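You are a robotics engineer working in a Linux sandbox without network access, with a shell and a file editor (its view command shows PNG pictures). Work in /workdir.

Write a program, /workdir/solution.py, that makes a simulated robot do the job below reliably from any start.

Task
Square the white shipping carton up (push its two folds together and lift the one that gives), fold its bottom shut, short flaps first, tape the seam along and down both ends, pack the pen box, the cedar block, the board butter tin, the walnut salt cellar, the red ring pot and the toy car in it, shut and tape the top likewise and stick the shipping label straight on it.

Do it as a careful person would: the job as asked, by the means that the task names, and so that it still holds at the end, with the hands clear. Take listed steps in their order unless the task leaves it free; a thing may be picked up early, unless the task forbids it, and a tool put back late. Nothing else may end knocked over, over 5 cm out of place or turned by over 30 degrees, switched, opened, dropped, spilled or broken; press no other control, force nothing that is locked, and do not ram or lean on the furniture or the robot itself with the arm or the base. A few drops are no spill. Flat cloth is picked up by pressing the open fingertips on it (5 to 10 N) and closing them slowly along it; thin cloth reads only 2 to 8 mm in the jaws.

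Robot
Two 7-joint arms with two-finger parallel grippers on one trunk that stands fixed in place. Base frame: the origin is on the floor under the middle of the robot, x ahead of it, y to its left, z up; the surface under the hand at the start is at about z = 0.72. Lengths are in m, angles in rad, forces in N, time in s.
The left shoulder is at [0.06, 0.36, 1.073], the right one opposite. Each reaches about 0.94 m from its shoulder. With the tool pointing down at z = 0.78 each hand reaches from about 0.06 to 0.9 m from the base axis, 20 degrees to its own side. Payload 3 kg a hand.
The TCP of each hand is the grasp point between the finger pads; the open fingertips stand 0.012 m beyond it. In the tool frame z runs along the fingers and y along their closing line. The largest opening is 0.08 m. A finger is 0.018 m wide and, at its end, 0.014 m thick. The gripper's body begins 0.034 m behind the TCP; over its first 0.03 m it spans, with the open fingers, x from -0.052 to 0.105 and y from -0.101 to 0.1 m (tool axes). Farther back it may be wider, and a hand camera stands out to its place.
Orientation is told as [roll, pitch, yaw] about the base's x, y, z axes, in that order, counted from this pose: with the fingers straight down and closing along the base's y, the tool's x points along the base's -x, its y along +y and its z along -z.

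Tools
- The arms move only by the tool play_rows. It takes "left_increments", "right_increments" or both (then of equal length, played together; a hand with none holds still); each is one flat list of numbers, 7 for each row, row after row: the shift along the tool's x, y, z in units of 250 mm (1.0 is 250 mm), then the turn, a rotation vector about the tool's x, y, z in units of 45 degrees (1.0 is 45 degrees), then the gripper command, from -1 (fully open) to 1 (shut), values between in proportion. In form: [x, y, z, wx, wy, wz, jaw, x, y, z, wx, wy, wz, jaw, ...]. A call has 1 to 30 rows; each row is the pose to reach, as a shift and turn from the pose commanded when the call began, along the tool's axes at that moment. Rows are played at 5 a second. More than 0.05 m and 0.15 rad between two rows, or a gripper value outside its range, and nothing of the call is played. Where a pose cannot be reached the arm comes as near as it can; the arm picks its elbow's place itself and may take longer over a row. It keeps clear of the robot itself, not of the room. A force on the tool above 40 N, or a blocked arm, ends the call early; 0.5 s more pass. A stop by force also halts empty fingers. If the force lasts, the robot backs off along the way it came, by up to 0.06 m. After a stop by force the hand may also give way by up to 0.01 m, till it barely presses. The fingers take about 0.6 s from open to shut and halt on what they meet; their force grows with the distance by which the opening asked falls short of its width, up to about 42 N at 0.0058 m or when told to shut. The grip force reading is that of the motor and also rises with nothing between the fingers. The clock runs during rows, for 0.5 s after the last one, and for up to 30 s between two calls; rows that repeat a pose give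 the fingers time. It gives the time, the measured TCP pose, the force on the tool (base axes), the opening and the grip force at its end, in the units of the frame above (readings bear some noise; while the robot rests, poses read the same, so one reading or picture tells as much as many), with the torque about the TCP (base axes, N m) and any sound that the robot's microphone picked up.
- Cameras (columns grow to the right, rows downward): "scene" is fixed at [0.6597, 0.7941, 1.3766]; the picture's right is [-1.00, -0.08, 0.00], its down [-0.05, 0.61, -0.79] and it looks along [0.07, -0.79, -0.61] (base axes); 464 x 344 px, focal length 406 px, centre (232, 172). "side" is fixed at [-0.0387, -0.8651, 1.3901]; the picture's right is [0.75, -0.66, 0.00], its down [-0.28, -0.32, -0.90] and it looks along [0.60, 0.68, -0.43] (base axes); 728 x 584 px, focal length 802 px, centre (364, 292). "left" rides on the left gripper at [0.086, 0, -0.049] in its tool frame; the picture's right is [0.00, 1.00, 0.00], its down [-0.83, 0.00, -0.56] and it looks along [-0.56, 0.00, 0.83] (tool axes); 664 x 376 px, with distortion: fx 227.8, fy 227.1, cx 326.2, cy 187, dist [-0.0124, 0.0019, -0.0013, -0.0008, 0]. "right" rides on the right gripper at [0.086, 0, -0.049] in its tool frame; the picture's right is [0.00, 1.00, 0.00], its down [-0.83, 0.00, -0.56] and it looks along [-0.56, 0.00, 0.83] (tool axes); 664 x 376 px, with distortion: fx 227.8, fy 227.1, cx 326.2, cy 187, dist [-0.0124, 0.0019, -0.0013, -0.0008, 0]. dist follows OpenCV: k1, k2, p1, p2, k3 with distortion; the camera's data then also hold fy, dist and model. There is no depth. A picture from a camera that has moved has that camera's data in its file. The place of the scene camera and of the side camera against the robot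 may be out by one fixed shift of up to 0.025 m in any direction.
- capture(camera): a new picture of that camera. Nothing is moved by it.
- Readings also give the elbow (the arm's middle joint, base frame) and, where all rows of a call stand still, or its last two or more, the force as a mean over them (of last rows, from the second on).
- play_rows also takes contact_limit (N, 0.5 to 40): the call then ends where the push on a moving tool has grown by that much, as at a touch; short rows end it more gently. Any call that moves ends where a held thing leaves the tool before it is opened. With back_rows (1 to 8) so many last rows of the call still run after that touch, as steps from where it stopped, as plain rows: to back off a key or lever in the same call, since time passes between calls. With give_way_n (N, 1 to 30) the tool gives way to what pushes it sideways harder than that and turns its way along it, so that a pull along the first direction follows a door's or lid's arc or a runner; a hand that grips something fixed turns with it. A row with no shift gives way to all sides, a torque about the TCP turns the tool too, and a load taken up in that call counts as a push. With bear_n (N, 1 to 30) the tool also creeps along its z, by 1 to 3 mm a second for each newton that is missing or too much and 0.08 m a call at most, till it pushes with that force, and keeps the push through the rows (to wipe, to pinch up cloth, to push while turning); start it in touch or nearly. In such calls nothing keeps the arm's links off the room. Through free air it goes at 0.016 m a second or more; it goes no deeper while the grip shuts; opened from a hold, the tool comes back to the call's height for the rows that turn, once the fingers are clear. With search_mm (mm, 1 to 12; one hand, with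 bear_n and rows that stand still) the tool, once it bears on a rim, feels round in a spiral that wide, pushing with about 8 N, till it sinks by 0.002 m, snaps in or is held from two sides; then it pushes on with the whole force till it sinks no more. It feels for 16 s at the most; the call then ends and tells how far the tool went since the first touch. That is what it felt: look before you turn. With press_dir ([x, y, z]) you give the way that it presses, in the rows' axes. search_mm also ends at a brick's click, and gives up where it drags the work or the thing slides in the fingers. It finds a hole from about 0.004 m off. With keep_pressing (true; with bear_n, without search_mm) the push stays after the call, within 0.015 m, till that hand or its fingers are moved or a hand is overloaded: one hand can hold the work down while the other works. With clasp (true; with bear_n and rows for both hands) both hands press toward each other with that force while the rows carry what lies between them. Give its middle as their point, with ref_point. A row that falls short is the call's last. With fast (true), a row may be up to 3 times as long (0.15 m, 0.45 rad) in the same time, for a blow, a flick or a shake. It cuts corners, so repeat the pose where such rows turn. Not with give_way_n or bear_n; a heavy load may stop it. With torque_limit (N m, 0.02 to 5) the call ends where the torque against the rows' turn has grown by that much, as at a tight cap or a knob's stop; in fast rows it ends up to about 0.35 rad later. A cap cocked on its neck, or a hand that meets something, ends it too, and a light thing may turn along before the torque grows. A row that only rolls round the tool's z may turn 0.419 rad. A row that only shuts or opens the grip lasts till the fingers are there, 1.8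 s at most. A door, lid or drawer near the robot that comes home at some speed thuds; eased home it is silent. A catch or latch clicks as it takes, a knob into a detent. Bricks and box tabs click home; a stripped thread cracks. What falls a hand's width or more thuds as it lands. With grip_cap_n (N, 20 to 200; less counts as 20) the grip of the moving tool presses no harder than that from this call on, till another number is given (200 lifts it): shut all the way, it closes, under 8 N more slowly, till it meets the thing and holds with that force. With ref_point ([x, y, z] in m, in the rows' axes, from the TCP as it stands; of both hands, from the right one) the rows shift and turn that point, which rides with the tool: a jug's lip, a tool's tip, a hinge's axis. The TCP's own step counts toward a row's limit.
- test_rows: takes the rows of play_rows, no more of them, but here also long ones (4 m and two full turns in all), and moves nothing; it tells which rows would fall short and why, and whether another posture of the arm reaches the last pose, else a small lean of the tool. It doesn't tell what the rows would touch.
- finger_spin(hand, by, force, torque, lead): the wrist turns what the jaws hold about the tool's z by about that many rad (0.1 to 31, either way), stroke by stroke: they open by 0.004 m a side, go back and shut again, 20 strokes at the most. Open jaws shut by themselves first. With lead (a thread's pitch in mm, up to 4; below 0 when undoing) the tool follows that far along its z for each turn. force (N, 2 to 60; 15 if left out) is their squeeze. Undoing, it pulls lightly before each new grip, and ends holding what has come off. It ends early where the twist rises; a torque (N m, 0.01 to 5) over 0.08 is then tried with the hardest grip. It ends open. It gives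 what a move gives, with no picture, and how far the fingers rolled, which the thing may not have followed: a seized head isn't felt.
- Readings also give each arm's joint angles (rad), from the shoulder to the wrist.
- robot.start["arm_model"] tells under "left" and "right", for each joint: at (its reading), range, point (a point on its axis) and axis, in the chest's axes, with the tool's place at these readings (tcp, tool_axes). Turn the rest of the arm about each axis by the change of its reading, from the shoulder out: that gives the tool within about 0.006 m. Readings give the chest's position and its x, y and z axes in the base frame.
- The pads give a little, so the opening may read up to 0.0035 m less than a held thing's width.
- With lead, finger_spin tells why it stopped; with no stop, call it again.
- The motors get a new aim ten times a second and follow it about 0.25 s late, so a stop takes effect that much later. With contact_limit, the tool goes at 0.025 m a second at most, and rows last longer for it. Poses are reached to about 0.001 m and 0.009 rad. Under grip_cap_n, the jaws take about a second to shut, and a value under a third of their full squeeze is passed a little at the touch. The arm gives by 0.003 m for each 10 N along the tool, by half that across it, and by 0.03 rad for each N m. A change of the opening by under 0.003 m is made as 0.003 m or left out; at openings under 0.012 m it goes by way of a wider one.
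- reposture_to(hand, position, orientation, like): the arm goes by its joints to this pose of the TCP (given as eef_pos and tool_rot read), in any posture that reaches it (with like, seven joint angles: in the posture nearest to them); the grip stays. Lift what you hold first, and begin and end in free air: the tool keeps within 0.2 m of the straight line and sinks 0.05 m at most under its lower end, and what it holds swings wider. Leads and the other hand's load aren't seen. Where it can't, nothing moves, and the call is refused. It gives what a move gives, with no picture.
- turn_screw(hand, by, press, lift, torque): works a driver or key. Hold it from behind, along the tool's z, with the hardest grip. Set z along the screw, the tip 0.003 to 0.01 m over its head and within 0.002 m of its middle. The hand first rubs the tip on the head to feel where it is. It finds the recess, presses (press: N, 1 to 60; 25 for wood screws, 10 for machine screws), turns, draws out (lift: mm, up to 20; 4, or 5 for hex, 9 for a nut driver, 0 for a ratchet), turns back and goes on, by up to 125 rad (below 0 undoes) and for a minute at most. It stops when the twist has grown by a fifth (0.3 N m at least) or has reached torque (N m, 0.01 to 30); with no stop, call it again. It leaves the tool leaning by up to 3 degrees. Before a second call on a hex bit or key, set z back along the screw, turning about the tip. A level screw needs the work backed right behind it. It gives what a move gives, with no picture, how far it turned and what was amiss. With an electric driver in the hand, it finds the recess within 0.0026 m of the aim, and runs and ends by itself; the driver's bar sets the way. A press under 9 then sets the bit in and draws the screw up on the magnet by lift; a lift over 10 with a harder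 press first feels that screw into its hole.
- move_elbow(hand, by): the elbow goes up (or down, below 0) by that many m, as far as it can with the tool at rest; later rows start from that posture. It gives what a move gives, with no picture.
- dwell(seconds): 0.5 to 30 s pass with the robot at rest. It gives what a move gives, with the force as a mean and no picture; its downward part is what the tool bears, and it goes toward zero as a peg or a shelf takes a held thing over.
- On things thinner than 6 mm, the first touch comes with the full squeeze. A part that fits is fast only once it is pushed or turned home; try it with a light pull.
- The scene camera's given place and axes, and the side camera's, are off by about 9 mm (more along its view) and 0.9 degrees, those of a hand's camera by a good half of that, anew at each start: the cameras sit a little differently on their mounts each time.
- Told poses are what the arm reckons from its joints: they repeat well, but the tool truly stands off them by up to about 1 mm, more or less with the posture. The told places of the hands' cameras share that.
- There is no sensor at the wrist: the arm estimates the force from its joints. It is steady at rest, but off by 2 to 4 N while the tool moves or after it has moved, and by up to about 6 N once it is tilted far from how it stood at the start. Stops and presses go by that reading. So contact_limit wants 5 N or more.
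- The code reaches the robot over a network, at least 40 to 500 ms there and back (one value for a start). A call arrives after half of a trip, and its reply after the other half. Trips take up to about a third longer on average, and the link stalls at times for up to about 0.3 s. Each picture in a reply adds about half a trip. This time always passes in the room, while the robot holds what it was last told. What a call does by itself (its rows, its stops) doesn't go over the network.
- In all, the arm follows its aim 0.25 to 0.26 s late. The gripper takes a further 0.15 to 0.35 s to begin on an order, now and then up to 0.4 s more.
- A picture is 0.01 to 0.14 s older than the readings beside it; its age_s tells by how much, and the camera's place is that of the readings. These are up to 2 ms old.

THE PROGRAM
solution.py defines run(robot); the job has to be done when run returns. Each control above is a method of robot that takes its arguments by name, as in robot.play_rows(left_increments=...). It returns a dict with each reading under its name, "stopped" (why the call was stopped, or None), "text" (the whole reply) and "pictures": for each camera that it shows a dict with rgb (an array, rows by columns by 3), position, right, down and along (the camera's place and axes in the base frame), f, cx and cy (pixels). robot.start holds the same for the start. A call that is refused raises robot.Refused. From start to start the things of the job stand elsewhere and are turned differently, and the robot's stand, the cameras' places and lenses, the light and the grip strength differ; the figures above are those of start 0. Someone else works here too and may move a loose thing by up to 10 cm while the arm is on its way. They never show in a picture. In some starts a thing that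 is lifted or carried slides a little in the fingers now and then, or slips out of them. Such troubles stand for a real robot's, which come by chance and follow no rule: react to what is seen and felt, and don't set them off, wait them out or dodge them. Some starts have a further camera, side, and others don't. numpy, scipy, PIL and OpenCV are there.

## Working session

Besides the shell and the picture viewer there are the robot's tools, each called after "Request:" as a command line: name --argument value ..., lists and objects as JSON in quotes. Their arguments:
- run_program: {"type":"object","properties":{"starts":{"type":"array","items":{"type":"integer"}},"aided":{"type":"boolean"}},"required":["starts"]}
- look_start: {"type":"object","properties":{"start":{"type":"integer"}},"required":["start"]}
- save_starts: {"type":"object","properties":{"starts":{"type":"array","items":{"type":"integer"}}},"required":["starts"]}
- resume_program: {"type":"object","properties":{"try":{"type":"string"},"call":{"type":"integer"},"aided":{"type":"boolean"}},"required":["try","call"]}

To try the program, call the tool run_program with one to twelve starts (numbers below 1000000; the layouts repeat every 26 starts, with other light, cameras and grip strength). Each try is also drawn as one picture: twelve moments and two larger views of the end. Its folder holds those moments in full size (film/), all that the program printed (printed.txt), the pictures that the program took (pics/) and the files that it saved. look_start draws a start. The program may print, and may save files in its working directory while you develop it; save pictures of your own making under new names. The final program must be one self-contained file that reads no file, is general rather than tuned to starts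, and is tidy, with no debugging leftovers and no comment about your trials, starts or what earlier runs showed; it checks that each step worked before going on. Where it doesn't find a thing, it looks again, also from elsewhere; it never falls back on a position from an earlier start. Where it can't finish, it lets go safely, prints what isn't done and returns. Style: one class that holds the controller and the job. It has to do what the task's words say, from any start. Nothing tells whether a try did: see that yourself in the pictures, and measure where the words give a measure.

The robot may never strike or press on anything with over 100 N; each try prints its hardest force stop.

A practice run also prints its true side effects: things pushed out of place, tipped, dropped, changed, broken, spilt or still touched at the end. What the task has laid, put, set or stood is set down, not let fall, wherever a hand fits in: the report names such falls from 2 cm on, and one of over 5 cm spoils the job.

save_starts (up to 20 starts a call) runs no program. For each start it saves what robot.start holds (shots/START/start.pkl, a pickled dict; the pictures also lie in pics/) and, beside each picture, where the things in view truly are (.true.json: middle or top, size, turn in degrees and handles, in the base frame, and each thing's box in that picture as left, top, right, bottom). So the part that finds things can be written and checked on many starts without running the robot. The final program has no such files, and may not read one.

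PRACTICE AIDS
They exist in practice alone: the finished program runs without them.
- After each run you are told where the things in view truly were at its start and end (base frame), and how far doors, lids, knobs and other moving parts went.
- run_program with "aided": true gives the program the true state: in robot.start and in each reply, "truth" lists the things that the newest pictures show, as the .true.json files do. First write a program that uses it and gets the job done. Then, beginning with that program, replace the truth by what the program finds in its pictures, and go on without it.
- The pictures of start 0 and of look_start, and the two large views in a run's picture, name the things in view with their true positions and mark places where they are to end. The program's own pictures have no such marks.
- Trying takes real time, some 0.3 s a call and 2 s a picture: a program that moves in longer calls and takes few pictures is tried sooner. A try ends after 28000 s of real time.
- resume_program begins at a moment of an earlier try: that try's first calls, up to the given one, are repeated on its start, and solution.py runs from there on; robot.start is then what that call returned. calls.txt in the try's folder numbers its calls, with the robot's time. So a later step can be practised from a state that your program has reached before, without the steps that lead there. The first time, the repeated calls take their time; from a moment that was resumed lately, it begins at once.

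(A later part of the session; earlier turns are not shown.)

```bash
cd /workdir; cat src/p3_job.py src/p4_job.py src/p5_job.py
```

```text
    # ------------------------------------------------------------------ squaring the carton up

    @staticmethod
    def at_left_fold(flat, push, lean=0.0):
        return flat @ frame([0, 0.129 - push, 0.0135], turn(X, lean) @ aim(-Z, Y))

    @staticmethod
    def at_right_fold(flat, angle, push):
        y = -0.129 - 0.17 * cos(angle) - BOARD * min(1, 1.2 * sin(angle)) + push
        z = max(0.0135, 0.0045 + 0.17 * sin(angle) - np.interp(angle, [80, 100], [0, 0.004]))
        return flat @ frame([0, y, z], aim(-Z, Y))

    def push_folds(self):
        """Slide the flat carton to a clear place, push its folds together and lift the right one."""
        goal = on_table(0.68, -0.055, 0)
        self.travel(raised(self.at_left_fold(self.tube, 0), 0.22), raised(self.at_right_fold(self.tube, 0, 0), 0.22))
        self.see_tube(self.look(*HANDS), np.arange(0, 14, 2))
        flat = self.tube
        left, right = self.at_left_fold(flat, -0.006, 12), self.at_right_fold(flat, 0, -0.008)
        self.travel([(raised(left, 0.1), 0.04), raised(left, 0.03)], [(raised(right, 0.1), 0.04), raised(right, 0.03)])
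        self.move(left, right, pace=0.01)
        way = [blend(flat, goal, t) for t in np.linspace(0, 1, 6)]
        self.move([self.at_left_fold(at, 0.007, 12) for at in way],
                  [self.at_right_fold(at, 0, 0.007) for at in way], pace=0.006, twist=2)
        self.st("slid")
        self.move(self.at_left_fold(goal, 0.014), self.at_right_fold(goal, 0, 0.014), pace=0.003, twist=3)
        arc = [(angle, np.interp(angle, [8, 25], [0.014, 0.003])) for angle in (6, 10, 15, 20, 25, 33, 42, 50)]
        self.move([self.at_left_fold(goal, push) for _, push in arc],
                  [self.at_right_fold(goal, angle, push) for angle, push in arc], pace=0.008)
        self.move(right=[self.at_right_fold(goal, angle, 0.003) for angle in (40, 30, 20)]
                  + [self.at_right_fold(goal, 8, -0.006)], pace=0.015)
        self.move(left=self.at_left_fold(goal, -0.005), pace=0.005)
        self.tube, self.shear = goal, 10
        self.rise(*HANDS, height=0.95)

    def break_creases(self):
        """Pin the lowest flap down and fold the tube well past square, so that it stays open."""
        level = aim([cos(12), 0, -sin(12)], Z)
        lookout = frame([0.46, -0.08, 0.93], level)
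        self.travel(right=frame([0.66, -0.40, 0.95], self.aimed["right"][:3, :3]))
        self.reposture("left", frame([0.50, 0.1, 0.95], level), "hold flap")
        self.travel(left=(lookout, 0.08))
        self.see_tube(self.look("left"), np.arange(0, 40, 2))
        tube, start = self.tube, self.shear

        def pin(x, z):
            return tube @ frame([x, -0.065, z], level)

        near = self.at_right_fold(tube, start, -0.008)
        self.travel([(pin(-0.19, 0.1), 0), pin(-0.17, 0.018)], [(raised(near, 0.15), 0.04), raised(near, 0.03)])
        self.move([pin(-0.133, 0.018), pin(-0.133, 0.0095)], near, pace=0.008)
        self.st("pinned")
        self.move(right=[self.at_right_fold(tube, angle, 0.002) for angle in np.linspace(start, 134, 32)], pace=0.02)
        self.st("over")
        self.move(right=[self.at_right_fold(tube, angle, 0.002) for angle in np.linspace(134, 75, 12)]
                  + [self.at_right_fold(tube, 55, -0.005)], pace=0.03)
        self.move([pin(-0.133, 0.025), pin(-0.2, 0.04)], raised(self.aimed["right"], 0.05), pace=0.02)
        self.travel((lookout, 0.08), frame([0.66, -0.36, 1.0], DOWN))
        self.shear = 74
        self.see_tube(self.look("left"), np.arange(10, 110, 3))
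        self.st("open")

    @staticmethod
    def clasp(middle, half, roll, droop):
        """Both hands on either side of a frame's origin, fingertips that far out along its y."""
        reach = half + FINGERTIP * cos(droop) + 0.007 * abs(sin(droop))
        return {hand: middle @ frame(side * reach * Y, turn(Y, roll) @ aim(-side * Y, Z) @ turn(Y, -droop))
                for hand, side in SIDE.items()}

    def move_clasped(self, stations, **options):
        self.move(**{hand: [station[hand] for station in stations] for hand in HANDS}, **options)

    def stand_up(self):
        """Clasp the end walls and stand the tube on its top flaps."""
        held = self.tube @ frame([0, -0.13 * cos(self.shear) / sin(self.shear), 0.13])
        self.travel(left=frame([0.46, 0.12, 0.97], self.aimed["left"][:3, :3]))
        for hand in HANDS:
            self.reposture(hand, self.clasp(shifted(held, [-0.04, 0, 0.12]), 0.19, -35, 13)[hand], "clasp")
        self.travel(**{hand: (T, 0.05) for hand, T in self.clasp(held, 0.15, -35, 13).items()})
        self.move(**self.clasp(held, 0.118, -35, 13), pace=0.005)
        self.st("clasped")
        x, y = WORKPLACE[:2]
        stations = [self.clasp(raised(held, 0.06), 0.118, -35, 13)]
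        stations += [self.clasp(frame([x + 0.043 * sin(a), y, 0.9 + 0.043 * cos(a)]), 0.118, a - 35, 13)
                     for a in range(0, 91, 10)]
        self.move_clasped(stations, pace=0.02, twist=6)
        down = frame([x + 0.043, y, TABLE + 0.136])
        self.move(**self.clasp(down, 0.118, 55, 13), pace=0.008)
        self.st("down")
        self.move(**self.clasp(down, 0.15, 55, 13), pace=0.01)
        self.travel(**self.clasp(raised(down, 0.2), 0.2, 0, 30))
        self.box, self.deck, self.flaps = on_table(x, y, -90), 0.187, dict.fromkeys(FLAPS, 0)
        self.reset(*HANDS)

    # ------------------------------------------------------------------ flaps

    def on_deck(self, p, R):
        """A pose given in the box's axes, from the middle of its upper opening."""
        return self.box @ frame(np.asarray(p) + self.deck * Z, R)

    def at_short_flap(self, end, angle, press=0.003):
        """The shut fingertips ride on a short flap without sliding: on its edge, and past level on their corner."""
        inward = -end * X
        along, outward = inward * sin(angle) + Z * cos(angle), Z * sin(angle) - inward * cos(angle)
        if angle <= 90:
            tip = FLAP * along - 0.005 * inward - np.interp(angle, [40, 70], [press, 0]) * along
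        else:
            tip = (FLAP - 0.019) * along + 0.014 * inward
        hinge = [end * HALF_LENGTH, 0.026, SHORT_HINGE - LONG_HINGE]
        return self.on_deck(hinge + tip + 0.002 * outward * sin(angle) + FINGERTIP * Z, aim(-Z, -Y))

    def fold_short_flaps(self):
        """Fold each short flap well into the box, so that it springs back only part of the way."""
        self.find_box()
        self.park("left")
        for end in (1, -1):
            start = self.flaps[end, 0]
            first = self.at_short_flap(end, start)
            over = self.on_deck([0, 0, FLAP + 0.045], np.eye(3))[2, 3]
            self.travel(right=[(raised(first, over - first[2, 3]), 0), raised(first, 0.012)])
            self.move(right=first, pace=0.005)
            self.move(right=[self.at_short_flap(end, angle) for angle in np.linspace(start, 125, 26)], pace=0.02)
            self.st("short")
            self.move(right=[self.at_short_flap(end, angle, 0) for angle in np.linspace(125, 65, 7)], pace=0.03)
            self.rise("right", height=over)
            self.flaps[end, 0] = 65
        self.find_box()
        self.st("shorts")

    def turn_box(self):
        """Pinch a long flap and turn the standing tube to where the gun can run along its seam."""
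        self.park("left")
        goal = on_table(*WORKPLACE)
        pinch = frame([0, -HALF_WIDTH, self.deck + 0.068], aim(-Z, -X))
        self.travel(right=[(raised(self.box @ pinch, 0.075), 0.04)])
        self.move(right=self.box @ pinch, pace=0.02)
        self.grip("right", 0, grip_cap_n=20)
        self.move(right=[blend(self.box, goal, t) @ pinch for t in np.linspace(0, 1, 9)], twist=4.5)
        self.grip("right", 0.04)
        self.box = goal
        self.find_box()
        self.st("turned")

    def at_long_flap(self, side, angle, press=0.004):
        """The fingertips on the edge of a long flap, leaning in from its side."""
        inward = -side * Y
        along, outward = inward * sin(angle) + Z * cos(angle), Z * sin(angle) - inward * cos(angle)
        R = turn(X, -side * 30) @ aim(-Z, side * Y)
        tip = side * HALF_WIDTH * Y + (FLAP - np.interp(angle, [45, 80], [press, 0])) * along + 0.002 * outward
        if angle >= 60:
            tip -= 0.008 * (along + R[:, 0])
        return self.on_deck(tip - FINGERTIP * R[:, 2], R)

    def fold_long_flaps(self):
        """One hand keeps the short flaps down until the first long flap covers them."""
        def arc(side, start, end, press=0.004):
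            return [self.at_long_flap(side, angle, press)
                    for angle in np.linspace(start, end, int(abs(end - start) / 5) + 2)]

        holder = self.on_deck([0, 0.044, 0.009], aim(-Z, Y))
        first = self.at_long_flap(-1, self.flaps[0, -1])
        self.travel([(raised(holder, 0.12), 0.08), raised(holder, 0.05)],
                    [(raised(first, 0.06), 0.06), raised(first, 0.015)])
        self.move(left=holder, pace=0.01)
        self.st("held")
        self.move(right=first, pace=0.005)
        self.move(right=arc(-1, self.flaps[0, -1], 40), pace=0.02)
        second = self.at_long_flap(1, self.flaps[0, 1])
        self.move(left=[shifted(holder, 0.11 * Z + 0.01 * self.box[:3, 1]), (raised(second, 0.03), 0.06)], pace=0.02)
        self.move(right=arc(-1, 40, 92), pace=0.02)
        self.st("long1")
        away = shifted(first, 0.05 * Z - 0.1 * self.box[:3, 1])
        self.move(right=arc(-1, 90, 40, 0)[::2] + [raised(self.at_long_flap(-1, 40), 0.03), away], pace=0.02)
        self.move(left=[raised(second, 0.01), second], pace=0.005)
        self.move(left=arc(1, self.flaps[0, 1], 92), pace=0.02)
        self.move(left=arc(1, 90, 40, 0)[::2] + [raised(self.at_long_flap(1, 40), 0.05)], pace=0.02)
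        self.flaps = dict(zip(FLAPS, (42, 87, 42, 87)))
        self.find_box()
        self.st("longs")

    # ------------------------------------------------------------------ taping

    def straddle(self):
        """The left fingers press both long flaps shut near the close end, one on each."""
        pose = self.on_deck([-0.08, 0, 0.012], turn(Y, -15) @ aim(-Z, -X))
        self.travel(left=[(raised(pose, 0.113), 0.08), raised(pose, 0.075)])
        self.move(left=[raised(pose, 0.048), (raised(pose, 0.033), 0.06), (raised(pose, 0.018), 0.046),
                        (raised(pose, 0.007), 0.04), pose], pace=0.005)

    def at_roller(self, along, height, lean):
        """The tool pose that puts the gun's roller over the seam; lean is the gun's slope toward its handle."""
        R = aim(Y, -X * cos(lean) + Z * sin(lean))
        return self.on_deck([along, 0, height], R) @ np.linalg.inv(self.roller)

    def take_gun(self):
        self.find_gun()
        grasp = self.gun @ frame([0, 0, 0.029], DOWN @ turn(Y, -17))
        self.travel(right=[(raised(grasp, 0.25), 0.06), raised(grasp, 0.06)])
        self.move(right=grasp, pace=0.012)
        self.grip("right", 0, grip_cap_n=200)
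        self.move(right=raised(grasp, 0.02), pace=0.004)
        self.move(right=raised(grasp, 0.25), pace=0.025)
        self.gun_rest = grasp
        self.roller = frame(R=turn(Y, 17)) @ frame([-0.1745, -0.0335, 0])

    def gun_aloft(self):
        return frame([0.70, -0.38, TABLE + self.deck + 0.21], turn(Z, 30) @ turn(Y, -20) @ turn(X, 45) @ DOWN @ turn(Y, -17))

    def run_tape(self):
        """Up the far end, along the seam and down the close end, where the blade cuts the tape."""
        def run(*stations, **options):
            self.move(right=[self.at_roller(*station) for station in stations], **options)
            self.gs(stations[-1])

        tab = -0.055 if self.deck > 0.15 else -0.046
        self.move(right=[self.gun_aloft(), self.at_roller(0.15, 0.04, 84), self.at_roller(0.147, tab, 92)], twist=6)
        self.gs("pre")
        run((0.127, tab, 95), pace=0.004)
        run((0.127, -0.03, 95), pace=0.004)
        run((0.127, -0.005, 95), pace=0.004)
        run((0.13, 0.005, 92), (0.126, 0.01, 86), (0.118, 0.01, 80), pace=0.003, twist=3)
        run((0.05, 0.01, 80), pace=0.005)
        self.st("top")
        aside = self.on_deck([0, 0.068, 0.0095], turn(X, -40) @ aim(-Z, Y))
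        v = self.box[:3, 1]
        self.move(left=raised(self.aimed["left"], 0.03), pace=0.01)
        self.move(left=[(shifted(self.aimed["left"], 0.1 * v + 0.03 * Z), 0.06), shifted(aside, 0.06 * v + 0.04 * Z),
                        raised(aside, 0.02)])
        self.move(left=aside, pace=0.005)
        self.st("aside")
        run((-0.04, 0.01, 60), (-0.12, 0.01, 45), pace=0.01)
        run((-0.128, 0.009, 32), (-0.135, 0.004, 22), (-0.137, -0.004, 20), pace=0.004, twist=4.5)
        run((-0.133, -0.02, 20), (-0.131, tab, 20), pace=0.004)
        run((-0.133, tab, 52), twist=3)
        run((-0.17, tab, 52), pace=0.005)
        self.st("taped")

    def return_gun(self):
        self.move(right=[self.at_roller(-0.17, 0.05, 60), self.at_roller(-0.05, 0.08, 70), self.gun_aloft(),
                         raised(self.gun_rest, 0.2), raised(self.gun_rest, 0.02)], twist=7)
        self.move(right=self.gun_rest, pace=0.004)
        self.grip("right", 0.055)
        self.move(left=raised(self.aimed["left"], 0.03), right=raised(self.gun_rest, 0.05), pace=0.012)
        self.reset(*HANDS)
        self.st("gun back", "gun")

    def turn_over(self):
        """Clasp the side walls and turn the box onto its taped bottom."""
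        self.taped = True
        self.find_box()

        def held(box, height, roll, half=0.084):
            return self.clasp(raised(box, height), half, roll, 13 * cos(roll))

        self.park(*HANDS)
        for hand in HANDS:
            self.reposture(hand, held(self.box, 0.28, -180, 0.15)[hand], "turn over")
        self.travel(**{hand: (T, 0.07) for hand, T in held(self.box, 0.115, -180, 0.11).items()})
        self.move(**held(self.box, 0.115, -180), pace=0.005)
        self.st("clasped")
        goal = on_table(*WORKPLACE)
        self.move_clasped([held(self.box, 0.19, roll) for roll in range(-180, 1, 10)], pace=0.02, twist=6)
        self.move_clasped([held(goal, 0.19, 0), held(goal, 0.088, 0)], pace=0.015)
        self.move(**held(goal, 0.079, 0), pace=0.003)
        self.st("down")
        self.move(**held(goal, 0.079, 0, 0.12), pace=0.01)
        self.travel(**held(goal, 0.28, 0, 0.16))
        self.box, self.deck, self.flaps = goal, 2 * LONG_HINGE + BOARD / 2, dict.fromkeys(FLAPS, 0)
        self.taped = False
        self.reset(*HANDS)
        self.find_box()
```

```bash
cd /workdir; cat src/p6_job.py src/p6z_dev.py src/p7_job.py src/aid.py
```

```text
    # ------------------------------------------------------------------ packing

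    @staticmethod
    def over_good(good, row, offset, height, lean=None):
        """The left hand over a good, jaws across it; far from the shoulder it leans outward to reach."""
        yaw = 90 * row + wrap(heading(good) - 90, 180)
        R = turn(Z, yaw) @ DOWN
        place = good[:3, 3] + offset * R[:, 0] + height * Z
        if lean is None:
            lean = np.interp(np.linalg.norm(place[:2] - SHOULDER), [0.778, 0.81, 0.835], [0, 8, 16])
        return frame(place, turn(R[:, 0], row * lean) @ R)

    def find_good(self, name):
        row, offset = GOODS[name].row, GOODS[name].offset
        facing = turn(Z, 90 * row) @ DOWN
        lookouts = [frame([0.72, 0.22, 0.98], DOWN), frame([0.62, 0.3, 1.05], DOWN), frame([0.70, 0.10, 1.05], DOWN)]

        def hover(good):
            return frame(np.minimum(good[:3, 3], [0.82, 1, 1]) + [0, (0.025 + offset) * row, 0.15], facing)

        return self.locate("left", name, raised(on_table(0.77, 0.22, -90), BOARD_TOP), lookouts, hover)

    def draw_nearer(self, good, name):
        """Press the farther fingertip on a good that lies beyond reach and drag it toward the robot."""
        height, row = GOODS[name].height, GOODS[name].row
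        over = self.over_good(good, row, -0.02 * row, height, 13)
        outward = unit(over[:3, 1] * over[0, 1] * [1, 1, 0])
        touch = shifted(over, -FINGERTIP * over[:3, 2] - 0.04 * over[:3, 1] * np.sign(over[0, 1]))
        touch = shifted(touch, outward * min(0.005, 0.833 - np.linalg.norm(touch[:2, 3] - SHOULDER)))
        self.travel(left=(raised(touch, 0.05), 0.08))
        self.move(left=raised(touch, 0.008), contact_limit=10)
        self.move(left=raised(touch, -0.005), pace=0.003)
        self.st("pressing", name)
        self.move(left=shifted(self.aimed["left"], (0.8 - good[0, 3]) * outward), pace=0.005)
        self.st("drawn", name)
        self.move(left=raised(self.aimed["left"], 0.1))

    def pick(self, name):
        width, _, height, row, offset = GOODS[name][:5]
        good = self.find_good(name)
        if np.linalg.norm(good[:2, 3] - SHOULDER) > 0.81:
            self.draw_nearer(good, name)
            good = self.find_good(name)
        grasp = self.over_good(good, row, offset, height)
        self.travel(left=[(raised(grasp, 0.08), width + 0.016), raised(grasp, 0.035)])
        self.grip("left", width + 0.016)
        self.move(left=grasp, contact_limit=10)
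        self.grip("left", 0, grip_cap_n=20)
        self.move(left=raised(grasp, 0.02), pace=0.007)
        self.move(left=raised(grasp, 0.218 - height), pace=0.03)
        self.say("picked")
        return grasp[2, 3] - good[2, 3]

    def stow(self, name, held_at):
        """Set a good down in the box. The hand fits only in the middle, so a finger's back pushes it to its end."""
        good = GOODS[name]

        def at(z, along=0.0, lean=0.0):
            return self.box @ frame([along, good.row * 0.026, FLOOR + z], turn(Y, -lean) @ aim(-Z, -good.row * Y))

        along, lean = good.down
        self.travel(left=[at(0.225), at(0.205)], pace=0.03)
        tilted = held_at * cos(lean) + good.width / 2 * abs(sin(lean))
        self.move(left=[at(0.075), at(tilted + 0.014, along, lean)], contact_limit=12)
        self.attempt(left=at(tilted - 0.001, along, lean), contact_limit=8)
        self.st("down", name)
        self.grip("left", good.width + 0.008)
        if good.behind:
            end = np.sign(good.goal)
            self.move(left=[(raised(self.aimed["left"], 0.003), good.width + 0.016), at(good.height + 0.022, 0.014 * end)],
                      pace=0.008, twist=4)
            self.move(left=(at(good.height + 0.023, *good.behind), 0), pace=0.012, twist=6)
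            self.grip("left", 0)
            self.move(left=at(good.height + 0.007, *good.behind), contact_limit=8)
            self.st("behind", name)
            face = abs(good.goal) - good.width / 2 - 0.018
            low = max(0.024, good.height - 0.003)
            self.move(left=[at(low, -0.008 * end, -4), at(low, min(face, 0.014) * end, 1.5 * end - 3.5)],
                      pace=0.004, twist=3)
            self.move(left=[(self.aimed["left"], opening) for opening in np.linspace(0, 2 * max(face - 0.014, 0), 8)])
            self.st("pushed", name)
            self.move(left=(at(low + 0.004, 0, -2), 0.01), pace=0.01)
        self.move(left=[raised(self.aimed["left"], 0.04), at(0.08), at(0.25)], pace=0.025)

    def check_box(self):
        self.travel(right=(self.viewpoint(self.box[:3, 3] + Z * 0.1, -105, 38, 0.36), 0.08))
        self.grip("left", 0.08)
        views = self.look(*HANDS)
        self.travel(right=PARKED["right"])
        self.see_box(views)

    def pack(self, name):
        self.stow(name, self.pick(name))
        self.check_box()

    def inspect(self):
        self.rise(*HANDS)
        self.travel(left=PARKED["left"])
        far, near = (self.on_deck([end * 0.122, 0, -0.04], np.eye(3))[:3, 3] for end in (1, -1))
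        self.travel(right=(self.viewpoint(far, heading(self.box) - 55, 47, 0.2), 0.08))
        self.look("right")
        self.travel(right=PARKED["right"])
        self.travel(right=(self.viewpoint(near, heading(self.box) - 150, 55, 0.2), 0.08))
        self.look("right")
        self.park("right")

    def shift_box(self, goal):
        """Clasp the side walls of the upright box and slide it over the table."""
        def held(box, height, half):
            return self.clasp(raised(box, height), half, 0, 13)

        self.park(*HANDS)
        for hand in HANDS:
            self.reposture(hand, held(self.box, 0.28, 0.16)[hand], "clasp")
        self.travel(**{hand: (T, 0.07) for hand, T in held(self.box, 0.082, 0.115).items()})
        self.move(**held(self.box, 0.082, 0.084), pace=0.005)
        self.move_clasped([held(blend(self.box, goal, t), 0.082, 0.084) for t in np.linspace(0, 1, 5)], pace=0.01, twist=3)
        self.move(**held(goal, 0.082, 0.115), pace=0.01)
        self.travel(**held(goal, 0.28, 0.16))
        self.box = goal
        self.reset(*HANDS)
        self.find_box()

    def make_room(self):
        self.taped = True
        self.find_box()
        self.shift_box(on_table(*LABEL_PLACE))

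    # ------------------------------------------------------------------ the label

    @staticmethod
    def at_label(edge, back, up, pitch):
        """The right hand behind a label's edge, with one finger above the other."""
        return edge @ frame([-back, 0, up], aim([cos(pitch), 0, -sin(pitch)], -Y))

    def take_label(self):
        """Pinch the label's overhanging edge and draw it off its feeder."""
        self.park(*HANDS)
        lookouts = [self.viewpoint([0.93, -0.3, 0.79], azimuth, 50, 0.3) for azimuth in (180, -140)]
        feeder = self.locate("right", "shipping label", on_table(0.93, -0.3, -90), lookouts,
                             lambda T: self.viewpoint(T[:3, 3] + 0.075 * Z, heading(T) - 90, 50, 0.21))
        edge = feeder @ frame([0, -0.05, 0.08], turn(Z, 90))
        self.reposture("right", self.at_label(edge, 0.08, 0.14, 30), "label")
        self.travel(right=(self.at_label(edge, 0.035, 0, 30), 0.034))
        self.grip("right", 0.034)
        self.move(right=self.at_label(edge, 0, 0, 30), contact_limit=8)
        self.st("at", "label")
        self.move(right=(self.at_label(edge, -0.001, 0.006, 30), 0.012))
        self.move(right=[(self.at_label(edge, -0.002, 0.009, 30), 0)] * 3, grip_cap_n=20)
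        self.grip("right", 0)
        self.st("pinched", "label")
        self.move(right=self.at_label(edge, 0.012, 0.022, 30), pace=0.005)
        self.move(right=[self.at_label(edge, 0.054, 0.053, 30), self.at_label(edge, 0.12, 0.16, 40)], pace=0.012)
        self.st("taken", "label")

    def at_wiper(self, along, across, height, swing=-10, lean=26):
        """The shut left fingertips, leaning so that they slide on the box's top."""
        R = turn(Z, swing) @ turn(X, -lean) @ aim(-Z, Y)
        return self.on_deck([along, across, height] - FINGERTIP * R[:, 2] + 0.0045 * Z, R)

    def stick_label(self):
        """Lay the label along the left flap; the left hand pins it while the right slips out, then wipes it down."""
        across = 0.042
        edge = self.on_deck([-0.045, across, 0.002], np.eye(3))

        def pin(along, aside, height):
            return self.at_wiper(along, across + aside, height, -32, 33)

        self.travel([(pin(0.06, 0.14, 0.15), 0), pin(0.06, 0.1, 0.06)], self.at_label(edge, 0, 0.14, 40), pace=0.025)
        self.move(right=[self.at_label(edge, -0.008, 0.075, 40), self.at_label(edge, 0, 0.037, 46)], pace=0.005)
        self.st("laid", "label")
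        self.move(left=[pin(0.045, 0.02, 0.025), pin(0.042, 0, 0.01)], pace=0.015)
        self.move(left=pin(0.042, 0, -0.002), pace=0.003)
        self.st("pinned", "label")
        self.grip("right", 0.016)
        self.move(right=self.at_label(edge, 0.035, 0.04, 48), pace=0.003)
        self.st("out", "label")
        hold = self.on_deck([0, -0.068, 0.0105], turn(X, 40) @ aim(-Z, -Y))
        self.travel(right=self.at_label(edge, 0.1, 0.16, 45))
        self.reset("right")
        self.travel(right=[(shifted(hold, 0.08 * Z - 0.08 * self.box[:3, 1]), 0.06), raised(hold, 0.02)])
        self.move(right=hold, pace=0.005)
        self.move(left=[self.at_wiper(0.03, across, -0.002), self.at_wiper(-0.052, across, -0.002)], pace=0.008, twist=4)
        for offset in (-0.026, 0.026):
            self.move(left=[raised(self.aimed["left"], 0.014), self.at_wiper(0.052, across + offset, 0.01)], pace=0.02)
            self.move(left=self.at_wiper(0.052, across + offset, -0.002), pace=0.004)
            self.move(left=self.at_wiper(-0.052, across + offset, -0.002), pace=0.008)
        self.st("wiped", "label")
        self.travel(raised(self.aimed["left"], 0.04), raised(hold, 0.04))
        self.reset(*HANDS)
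        self.find_box()
        self.st("done", "label")

    STEPS = ["calibrate", "push_folds", "break_creases", "stand_up", "fold_short_flaps", "turn_box", "fold_long_flaps",
             "straddle", "take_gun", "run_tape", "return_gun", "inspect", "turn_over", *["pack-" + n.split()[-1] for n in GOODS], "fold_short_flaps2", "fold_long_flaps2",
             "straddle2", "take_gun2", "run_tape2", "return_gun2", "inspect2", "make_room", "take_label", "stick_label"]


import pickle, base64, time, builtins
LOG = open("log.txt", "w")


def print(*a, show=False):
    builtins.print(*a, file=LOG, flush=True)
    if show: builtins.print(*a)


class Dev(CartonPacker):
    calls = 0

    def call(self, control, **a):
        self.calls += 1
        r = super().call(control, **a)
        heard = [l for l in r["text"].splitlines() if l.startswith("heard")]
        if heard: print("     ", self.calls, heard)
        return r

    def play(self, rows, **o):
        stop = super().play(rows, **o)
        if stop:
            print("   STOP", self.calls, stop[:130], {h: self.readings[h + "_joint angles"] for h in rows} if "short" in stop else "")
            if "fell short" in stop:
                a = {}
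                for h in rows:
                    D = np.linalg.inv(self.aimed[h]) @ rows[h][-1][0]
                    a[h + "_increments"] = [float(v) for v in (*(D[:3, 3] / .25), *(Rotation.from_matrix(D[:3, :3]).as_rotvec() * 4 / math.pi), 0)]
                print("   TEST", self.call("test_rows", **a)["text"][:600])
        return stop

    def things(self):
        return {t["name"].replace("white shipping carton", "C"): t for t in self.readings.get("truth", [])}

    def say(self, tag=""):
        s = f"[{self.calls} {self.readings['time_s']:.0f}s] {tag}"
        for h in HANDS[:1 if self.step == "pack" else 2]:
            d, a = apart(self.aimed[h], self.pose(h))
            s += f" | {h[0]} {np.round(self.pose(h)[:3,3],3).tolist()} e{d*1000:.1f} F{np.round(self.force(h)).astype(int).tolist()} g{self.gap(h):.4f}"
        print(s.replace(", ", ","))

    def truth(self, *keys):
        out = []
        for n, t in self.things().items():
            if "now" in t:
                if abs(t["now"]) > 1.5 and abs(t["now"] - 90) > 1.5: out.append(f"{''.join(w[0] for w in n.split()[1:]) if 'flap' in n else n[2:4]+'W'}={t['now']:.0f}")
            elif n in GOODS and n in keys and hasattr(self, "box"):
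                out.append(f"{n.split()[-1]} {(apply(np.linalg.inv(self.box), t['centre']) if t['centre'][1] < .05 else np.array(t['centre'])).round(3).tolist()} y{t.get('yaw')} t{t.get('tilt')}")
            elif (n == "C" and self.step != "pack") or any(k in n for k in keys):
                out.append(f"{n} {t.get('centre')} y{t.get('yaw')} t{t.get('tilt')}")
        print("      T:", "; ".join(sorted(out)))

    def st(self, tag="", *keys, cam="scene"):
        self.say(tag)
        if self.step in WATCH: self.call("capture", camera=cam); self.truth(*keys)

    def true_box(self, T):
        t = T["C"]; yaw = heading(self.box) + wrap(t["yaw"] - heading(self.box), 180)
        shear = [T[n]["now"] if "back" not in n else 180 - T[n]["now"] for n in ("C right wall", "C left wall", "C back wall") if n in T]
        c = np.array(t["centre"]); v = turn(Z, yaw) @ Y
        if "C back wall" in T: m = (c + T["C back wall"]["centre"]) / 2
        else: m = c + v * 0.087 * np.sign(v @ (self.box[:3, 3] - c))
        box = on_table(m[0], m[1], yaw); flaps = {k: 0.0 for k in ((1, 0), (-1, 0), (0, 1), (0, -1))}
        for n, f in T.items():
            if "flap" in n and f["pivot"][2] > TABLE + self.deck - 0.02:
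                p = apply(np.linalg.inv(box), f["pivot"])
                flaps[(int(np.sign(p[0])), 0) if abs(p[0]) > abs(p[1]) else (0, int(np.sign(p[1])))] = f["now"]
        return box, flaps

    def capture(self, hand):
        reply = self.call("capture", camera=hand)
        r = self.make_view(hand, reply["pictures"][hand])
        self.shots = getattr(self, "shots", 0) + 1
        pickle.dump(dict(view=SimpleNamespace(**{**r.__dict__, "tones": None, "clear": None}), truth=reply.get("truth"), step=getattr(self, "step", None), call=self.calls,
                         state={k: getattr(self, k, None) for k in ("box", "deck", "flaps", "tube", "shear")},
                         tool={h: self.pose(h) for h in HANDS}), open(f"view_{self.calls:03d}_{hand}.pkl", "wb"))
        self._seen = {**getattr(self, "_seen", {}), **self.things()}
        return r

    def calibrate(self):
        super().calibrate()
        print("   flat", self.tube[:2, 3].round(4), round(heading(self.tube), 1), round(self.shear, 1))
        for h in HANDS: print("   cal", h, (self.correction[h][:3, 3] * 1000).round(1), np.degrees(Rotation.from_matrix(self.correction[h][:3, :3]).as_rotvec()).round(2))

    def survey(self):
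        self.rise(*HANDS, height=1.0)
        self.travel(left=frame([0.66, 0.23, 0.98], DOWN), right=frame([0.70, -0.42, 1.0], DOWN)); self.look(*HANDS)
        self.travel(left=frame([0.80, 0.23, 0.86], turn(Z, 90) @ DOWN), right=self.viewpoint([0.9, -0.3, 0.79], 180, 45, 0.25)); self.look(*HANDS)
        self.travel(left=frame([0.70, 0.23, 0.86], turn(Z, -90) @ DOWN), right=frame([0.74, -0.46, 0.9], DOWN)); self.look(*HANDS)

    STEPS = ["calibrate", "survey"] if False else CartonPacker.STEPS

    def gs(self, tag):
        d, a = apart(self.aimed["right"], self.pose("right"))
        print("   gun", tag, (self.force("right") @ self.box[:3, :3]).round(1), f"gap {self.gap('right'):.4f} e {d*1000:.1f} {a:.1f}", np.round(self.readings["right_joint angles"], 1))

    def dbg(self, name, score, T):
        t = self._seen.get("red tape gun" if name == "tape gun" else name)
        print("   spot", name, round(float(score), 2), T[:2, 3].round(4), round(heading(T), 1), t and (t["centre"][:2], t["yaw"]))

    def dbg2(self, q, share):
        print("   fit", q[:2].round(4), q[2:].round(1).tolist(), round(float(share), 2))

    def look(self, *hands):
        self._seen = {}
        return super().look(*hands)

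    def see_box(self, views):
        super().see_box(views)
        if "C" in self._seen:
            box, flaps = self.true_box(self._seen); print("   true", box[:2, 3].round(4), round(heading(box)), [flaps[f] for f in FLAPS])


def run(robot):
    job = Dev.__new__(Dev) if STATE else Dev(robot)
    job.robot, job.readings = robot, dict(robot.start)
    steps = list(job.STEPS)
    if STATE:
        state = pickle.loads(base64.b64decode(STATE))
        job.__dict__.update(state)
        steps = steps[steps.index(FIRST):]
        exec(CODE, globals(), dict(job=job))
    t0 = time.time()
    for name in steps:
        state = {k: v for k, v in job.__dict__.items() if k not in ("robot", "readings") and not k.startswith("_")}
        state["calls"] = job.calls
        pickle.dump(state, open(f"state_{name}.pkl", "wb"))
        print(f"== {name} call={job.calls} t={job.readings['time_s']:.0f} real={time.time()-t0:.0f}")
        job.step = name.split('-')[0]
        try:
            getattr(job, name.split("-")[0].rstrip("2"))(*[n for n in GOODS if name.endswith("-" + n.split()[-1])])
        except Trouble as e:
            import traceback
            print("TROUBLE", e, [f"{f.name}:{f.lineno}" for f in traceback.extract_tb(e.__traceback__)][1:], name, job.calls, show=True); job.st("trouble")
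            for cam in ("scene", *HANDS): job.call("capture", camera=cam); job.truth("gun", "label", *GOODS)
            break
        if name == LAST:
            nxt = steps[steps.index(name) + 1] if name != steps[-1] else "end"
            state = {k: v for k, v in job.__dict__.items() if k not in ("robot", "readings") and not k.startswith("_")}
            state["calls"] = job.calls
            pickle.dump(state, open(f"state_{nxt}.pkl", "wb"))
            print(f"== stop before {nxt} call={job.calls}"); break
    print(f"== end call={job.calls} t={job.readings['time_s']:.0f} real={time.time()-t0:.0f}", show=True)
```

```bash
cd /workdir; ls runs | tail -15; ls runs/057_start7 | head -30; cat runs/057_start7/log.txt | cut -c1-220; echo; cat runs/057_start8/log.txt | cut -c1-220 | tail -22
```

```text
052_start1
053_start1
054_start1
055_start1
056_start1
057_start0
057_start10
057_start2
057_start3
057_start4
057_start5
057_start6
057_start7
057_start8
057_start9
calls.txt
film
film.png
log.txt
pics
printed.txt
solution.py
state_break_creases.pkl
state_calibrate.pkl
state_fold_short_flaps.pkl
state_push_folds.pkl
state_stand_up.pkl
view_004_left.pkl
view_005_right.pkl
view_008_left.pkl
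view_009_right.pkl
view_012_left.pkl
view_013_right.pkl
view_016_left.pkl
view_017_right.pkl
view_020_left.pkl
view_021_right.pkl
view_034_left.pkl
view_043_left.pkl
view_060_left.pkl
view_061_right.pkl
== calibrate call=0 t=0 real=0
   flat [ 0.6907 -0.0617] -0.1 2.0
   cal left [-1.2  1.7 13.1] [ 0.36  0.06 -0.79]
   cal right [ 4.4  5.8 -6.7] [ 0.47  0.03 -0.03]
== push_folds call=17 t=12 real=20
   fit [ 0.6902 -0.0622] [0.1, 2.0] 0.83
[24 27s] slid | l [0.682,0.072,0.734] e5.5 F[2,9,4] g0.0405 | r [0.68,-0.354,0.733] e6.7 F[0,-9,0] g0.0400
== break_creases call=29 t=39 real=54
   fit [ 0.6806 -0.0582] [0.1, 11.6] 0.98
[36 50s] pinned | l [0.549,-0.124,0.734] e5.0 F[2,-4,8] g0.0000 | r [0.681,-0.363,0.758] e0.3 F[-2,4,0] g0.0400
[38 57s] over | l [0.549,-0.124,0.734] e5.0 F[2,-2,8] g0.0000 | r [0.682,-0.073,0.849] e7.2 F[-7,-9,17] g0.0401
   fit [ 0.6798 -0.0517] [1.0, 71.7] 0.96
[43 66s] open | l [0.46,-0.08,0.93] e0.3 F[1,-4,-2] g0.0799 | r [0.66,-0.36,1.0] e0.5 F[-2,3,2] g0.0400
== stand_up call=43 t=66 real=87
[48 80s] clasped | l [0.679,0.047,0.85] e10.8 F[-2,14,5] g0.0500 | r [0.686,-0.236,0.852] e10.7 F[0,-14,5] g0.0513
[50 87s] down | l [0.715,0.06,0.858] e7.1 F[1,6,4] g0.0500 | r [0.715,-0.215,0.859] e6.9 F[-3,-12,7] g0.0502
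== fold_short_flaps call=56 t=96 real=117
   fit [ 0.6665 -0.0765] [-91.3, 91.5, 0.5, 0.4, 0.0, 0.8] 0.86
   true [ 0.666 -0.078] -92 [0.0, -0.0, 0.0, 0.0]
[65 113s] short | l [0.52,0.28,1.06] e0.4 F[2,-2,-1] g0.0799 | r [0.692,-0.129,0.878] e0.6 F[-1,4,5] g0.0000
   STOP 70 stopped in row 21 (right hand): the force on the tool passed its limit at 45 N (the readings are from after the stop); the command 
TROUBLE stopped in row 21 (right hand): the force on the tool passed its limit at 45 N (the readings are from after the stop); the commanded pose is now the measured one ['fold_short_flaps:745', 'move:236'] fold_short_fl
[70 123s] trouble | l [0.52,0.28,1.06] e0.6 F[1,-2,0] g0.0799 | r [0.7,-0.031,0.944] e0.0 F[-2,2,5] g0.0000
      T: C [0.576, -0.081, 0.856] y-88.0 t90; baW=92; block [0.72, 0.181, 0.746] y-93.0 t0; box [0.887, 0.225, 0.747] y-89.0 t0; btf=3; car [0.645, 0.225, 0.752] y-86.0 t0; cellar [0.805, 0.179, 0.753] y-90.0 t0; lbf=72;
      T: C [0.576, -0.082, 0.856] y-88.0 t90; block [0.72, 0.181, 0.746] y-93.0 t0; box [0.887, 0.225, 0.747] y-89.0 t0; btf=2; car [0.645, 0.225, 0.752] y-86.0 t0; cellar [0.805, 0.179, 0.753] y-90.0 t0; lbf=72; pot [0.
      T: C [0.576, -0.082, 0.856] y-88.0 t90; block [0.72, 0.181, 0.746] y-93.0 t0; box [0.887, 0.225, 0.747] y-89.0 t0; btf=2; car [0.645, 0.225, 0.752] y-86.0 t0; cellar [0.805, 0.179, 0.753] y-90.0 t0; lbf=72; pot [0.
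== end call=73 t=123 real=150

   fit [ 0.7319 -0.0437] [2.0, 2.0] 0.98
[24 31s] slid | l [0.682,0.073,0.734] e6.2 F[1,13,2] g0.0401 | r [0.681,-0.354,0.734] e6.6 F[4,-12,0] g0.0401
== break_creases call=29 t=42 real=66
   fit [ 0.681 -0.059] [0.1, 11.4] 1.0
[36 54s] pinned | l [0.55,-0.125,0.734] e5.2 F[-2,-1,12] g0.0000 | r [0.682,-0.363,0.759] e0.7 F[1,0,1] g0.0401
[38 61s] over | l [0.549,-0.126,0.734] e5.3 F[-2,-2,11] g0.0000 | r [0.683,-0.074,0.85] e7.7 F[-2,-9,14] g0.0405
   fit [ 0.6819 -0.0542] [0.7, 71.8] 0.95
[43 71s] open | l [0.46,-0.08,0.93] e0.4 F[-2,-1,0] g0.0799 | r [0.66,-0.36,1.0] e0.4 F[1,0,-1] g0.0401
== stand_up call=43 t=71 real=97
[48 86s] clasped | l [0.682,0.045,0.851] e10.6 F[-4,17,7] g0.0500 | r [0.686,-0.238,0.852] e10.2 F[4,-18,3] g0.0507
[50 93s] down | l [0.715,0.06,0.858] e7.1 F[1,9,7] g0.0500 | r [0.714,-0.216,0.858] e6.6 F[0,-12,6] g0.0496
== fold_short_flaps call=56 t=103 real=131
   fit [ 0.665 -0.077] [-90.8, 90.9, 0.8, 1.1, 0.4, 0.9] 0.83
   true [ 0.666 -0.078] -91 [0.0, -0.0, 0.0, 0.0]
[65 121s] short | l [0.52,0.28,1.06] e0.1 F[-1,0,0] g0.0799 | r [0.691,-0.13,0.878] e0.7 F[0,2,4] g0.0000
   STOP 70 stopped in row 21 (right hand): the force on the tool passed its limit at 42 N (the readings are from after the stop); the command 
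TROUBLE stopped in row 21 (right hand): the force on the tool passed its limit at 42 N (the readings are from after the stop); the commanded pose is now the measured one ['fold_short_flaps:745', 'move:236'] fold_short_fl
[70 131s] trouble | l [0.52,0.28,1.06] e0.1 F[0,0,-1] g0.0799 | r [0.697,-0.031,0.944] e0.0 F[-1,-1,6] g0.0088
      T: C [0.573, -0.08, 0.857] y-87.0 t90; baW=92; block [0.752, 0.191, 0.746] y-101.0 t0; box [0.924, 0.21, 0.747] y-97.0 t0; btf=2; car [0.684, 0.246, 0.752] y-94.0 t0; cellar [0.836, 0.177, 0.753] y-98.0 t0; lbf=72;
      T: C [0.573, -0.08, 0.856] y-87.0 t90; baW=92; block [0.752, 0.191, 0.746] y-101.0 t0; box [0.924, 0.21, 0.747] y-97.0 t0; btf=2; car [0.684, 0.246, 0.752] y-94.0 t0; cellar [0.836, 0.177, 0.753] y-98.0 t0; lbf=72;
      T: C [0.573, -0.08, 0.857] y-87.0 t90; baW=92; block [0.752, 0.191, 0.746] y-101.0 t0; box [0.924, 0.21, 0.747] y-97.0 t0; btf=2; car [0.684, 0.246, 0.752] y-94.0 t0; cellar [0.836, 0.177, 0.753] y-98.0 t0; lbf=72;
== end call=73 t=131 real=163
```

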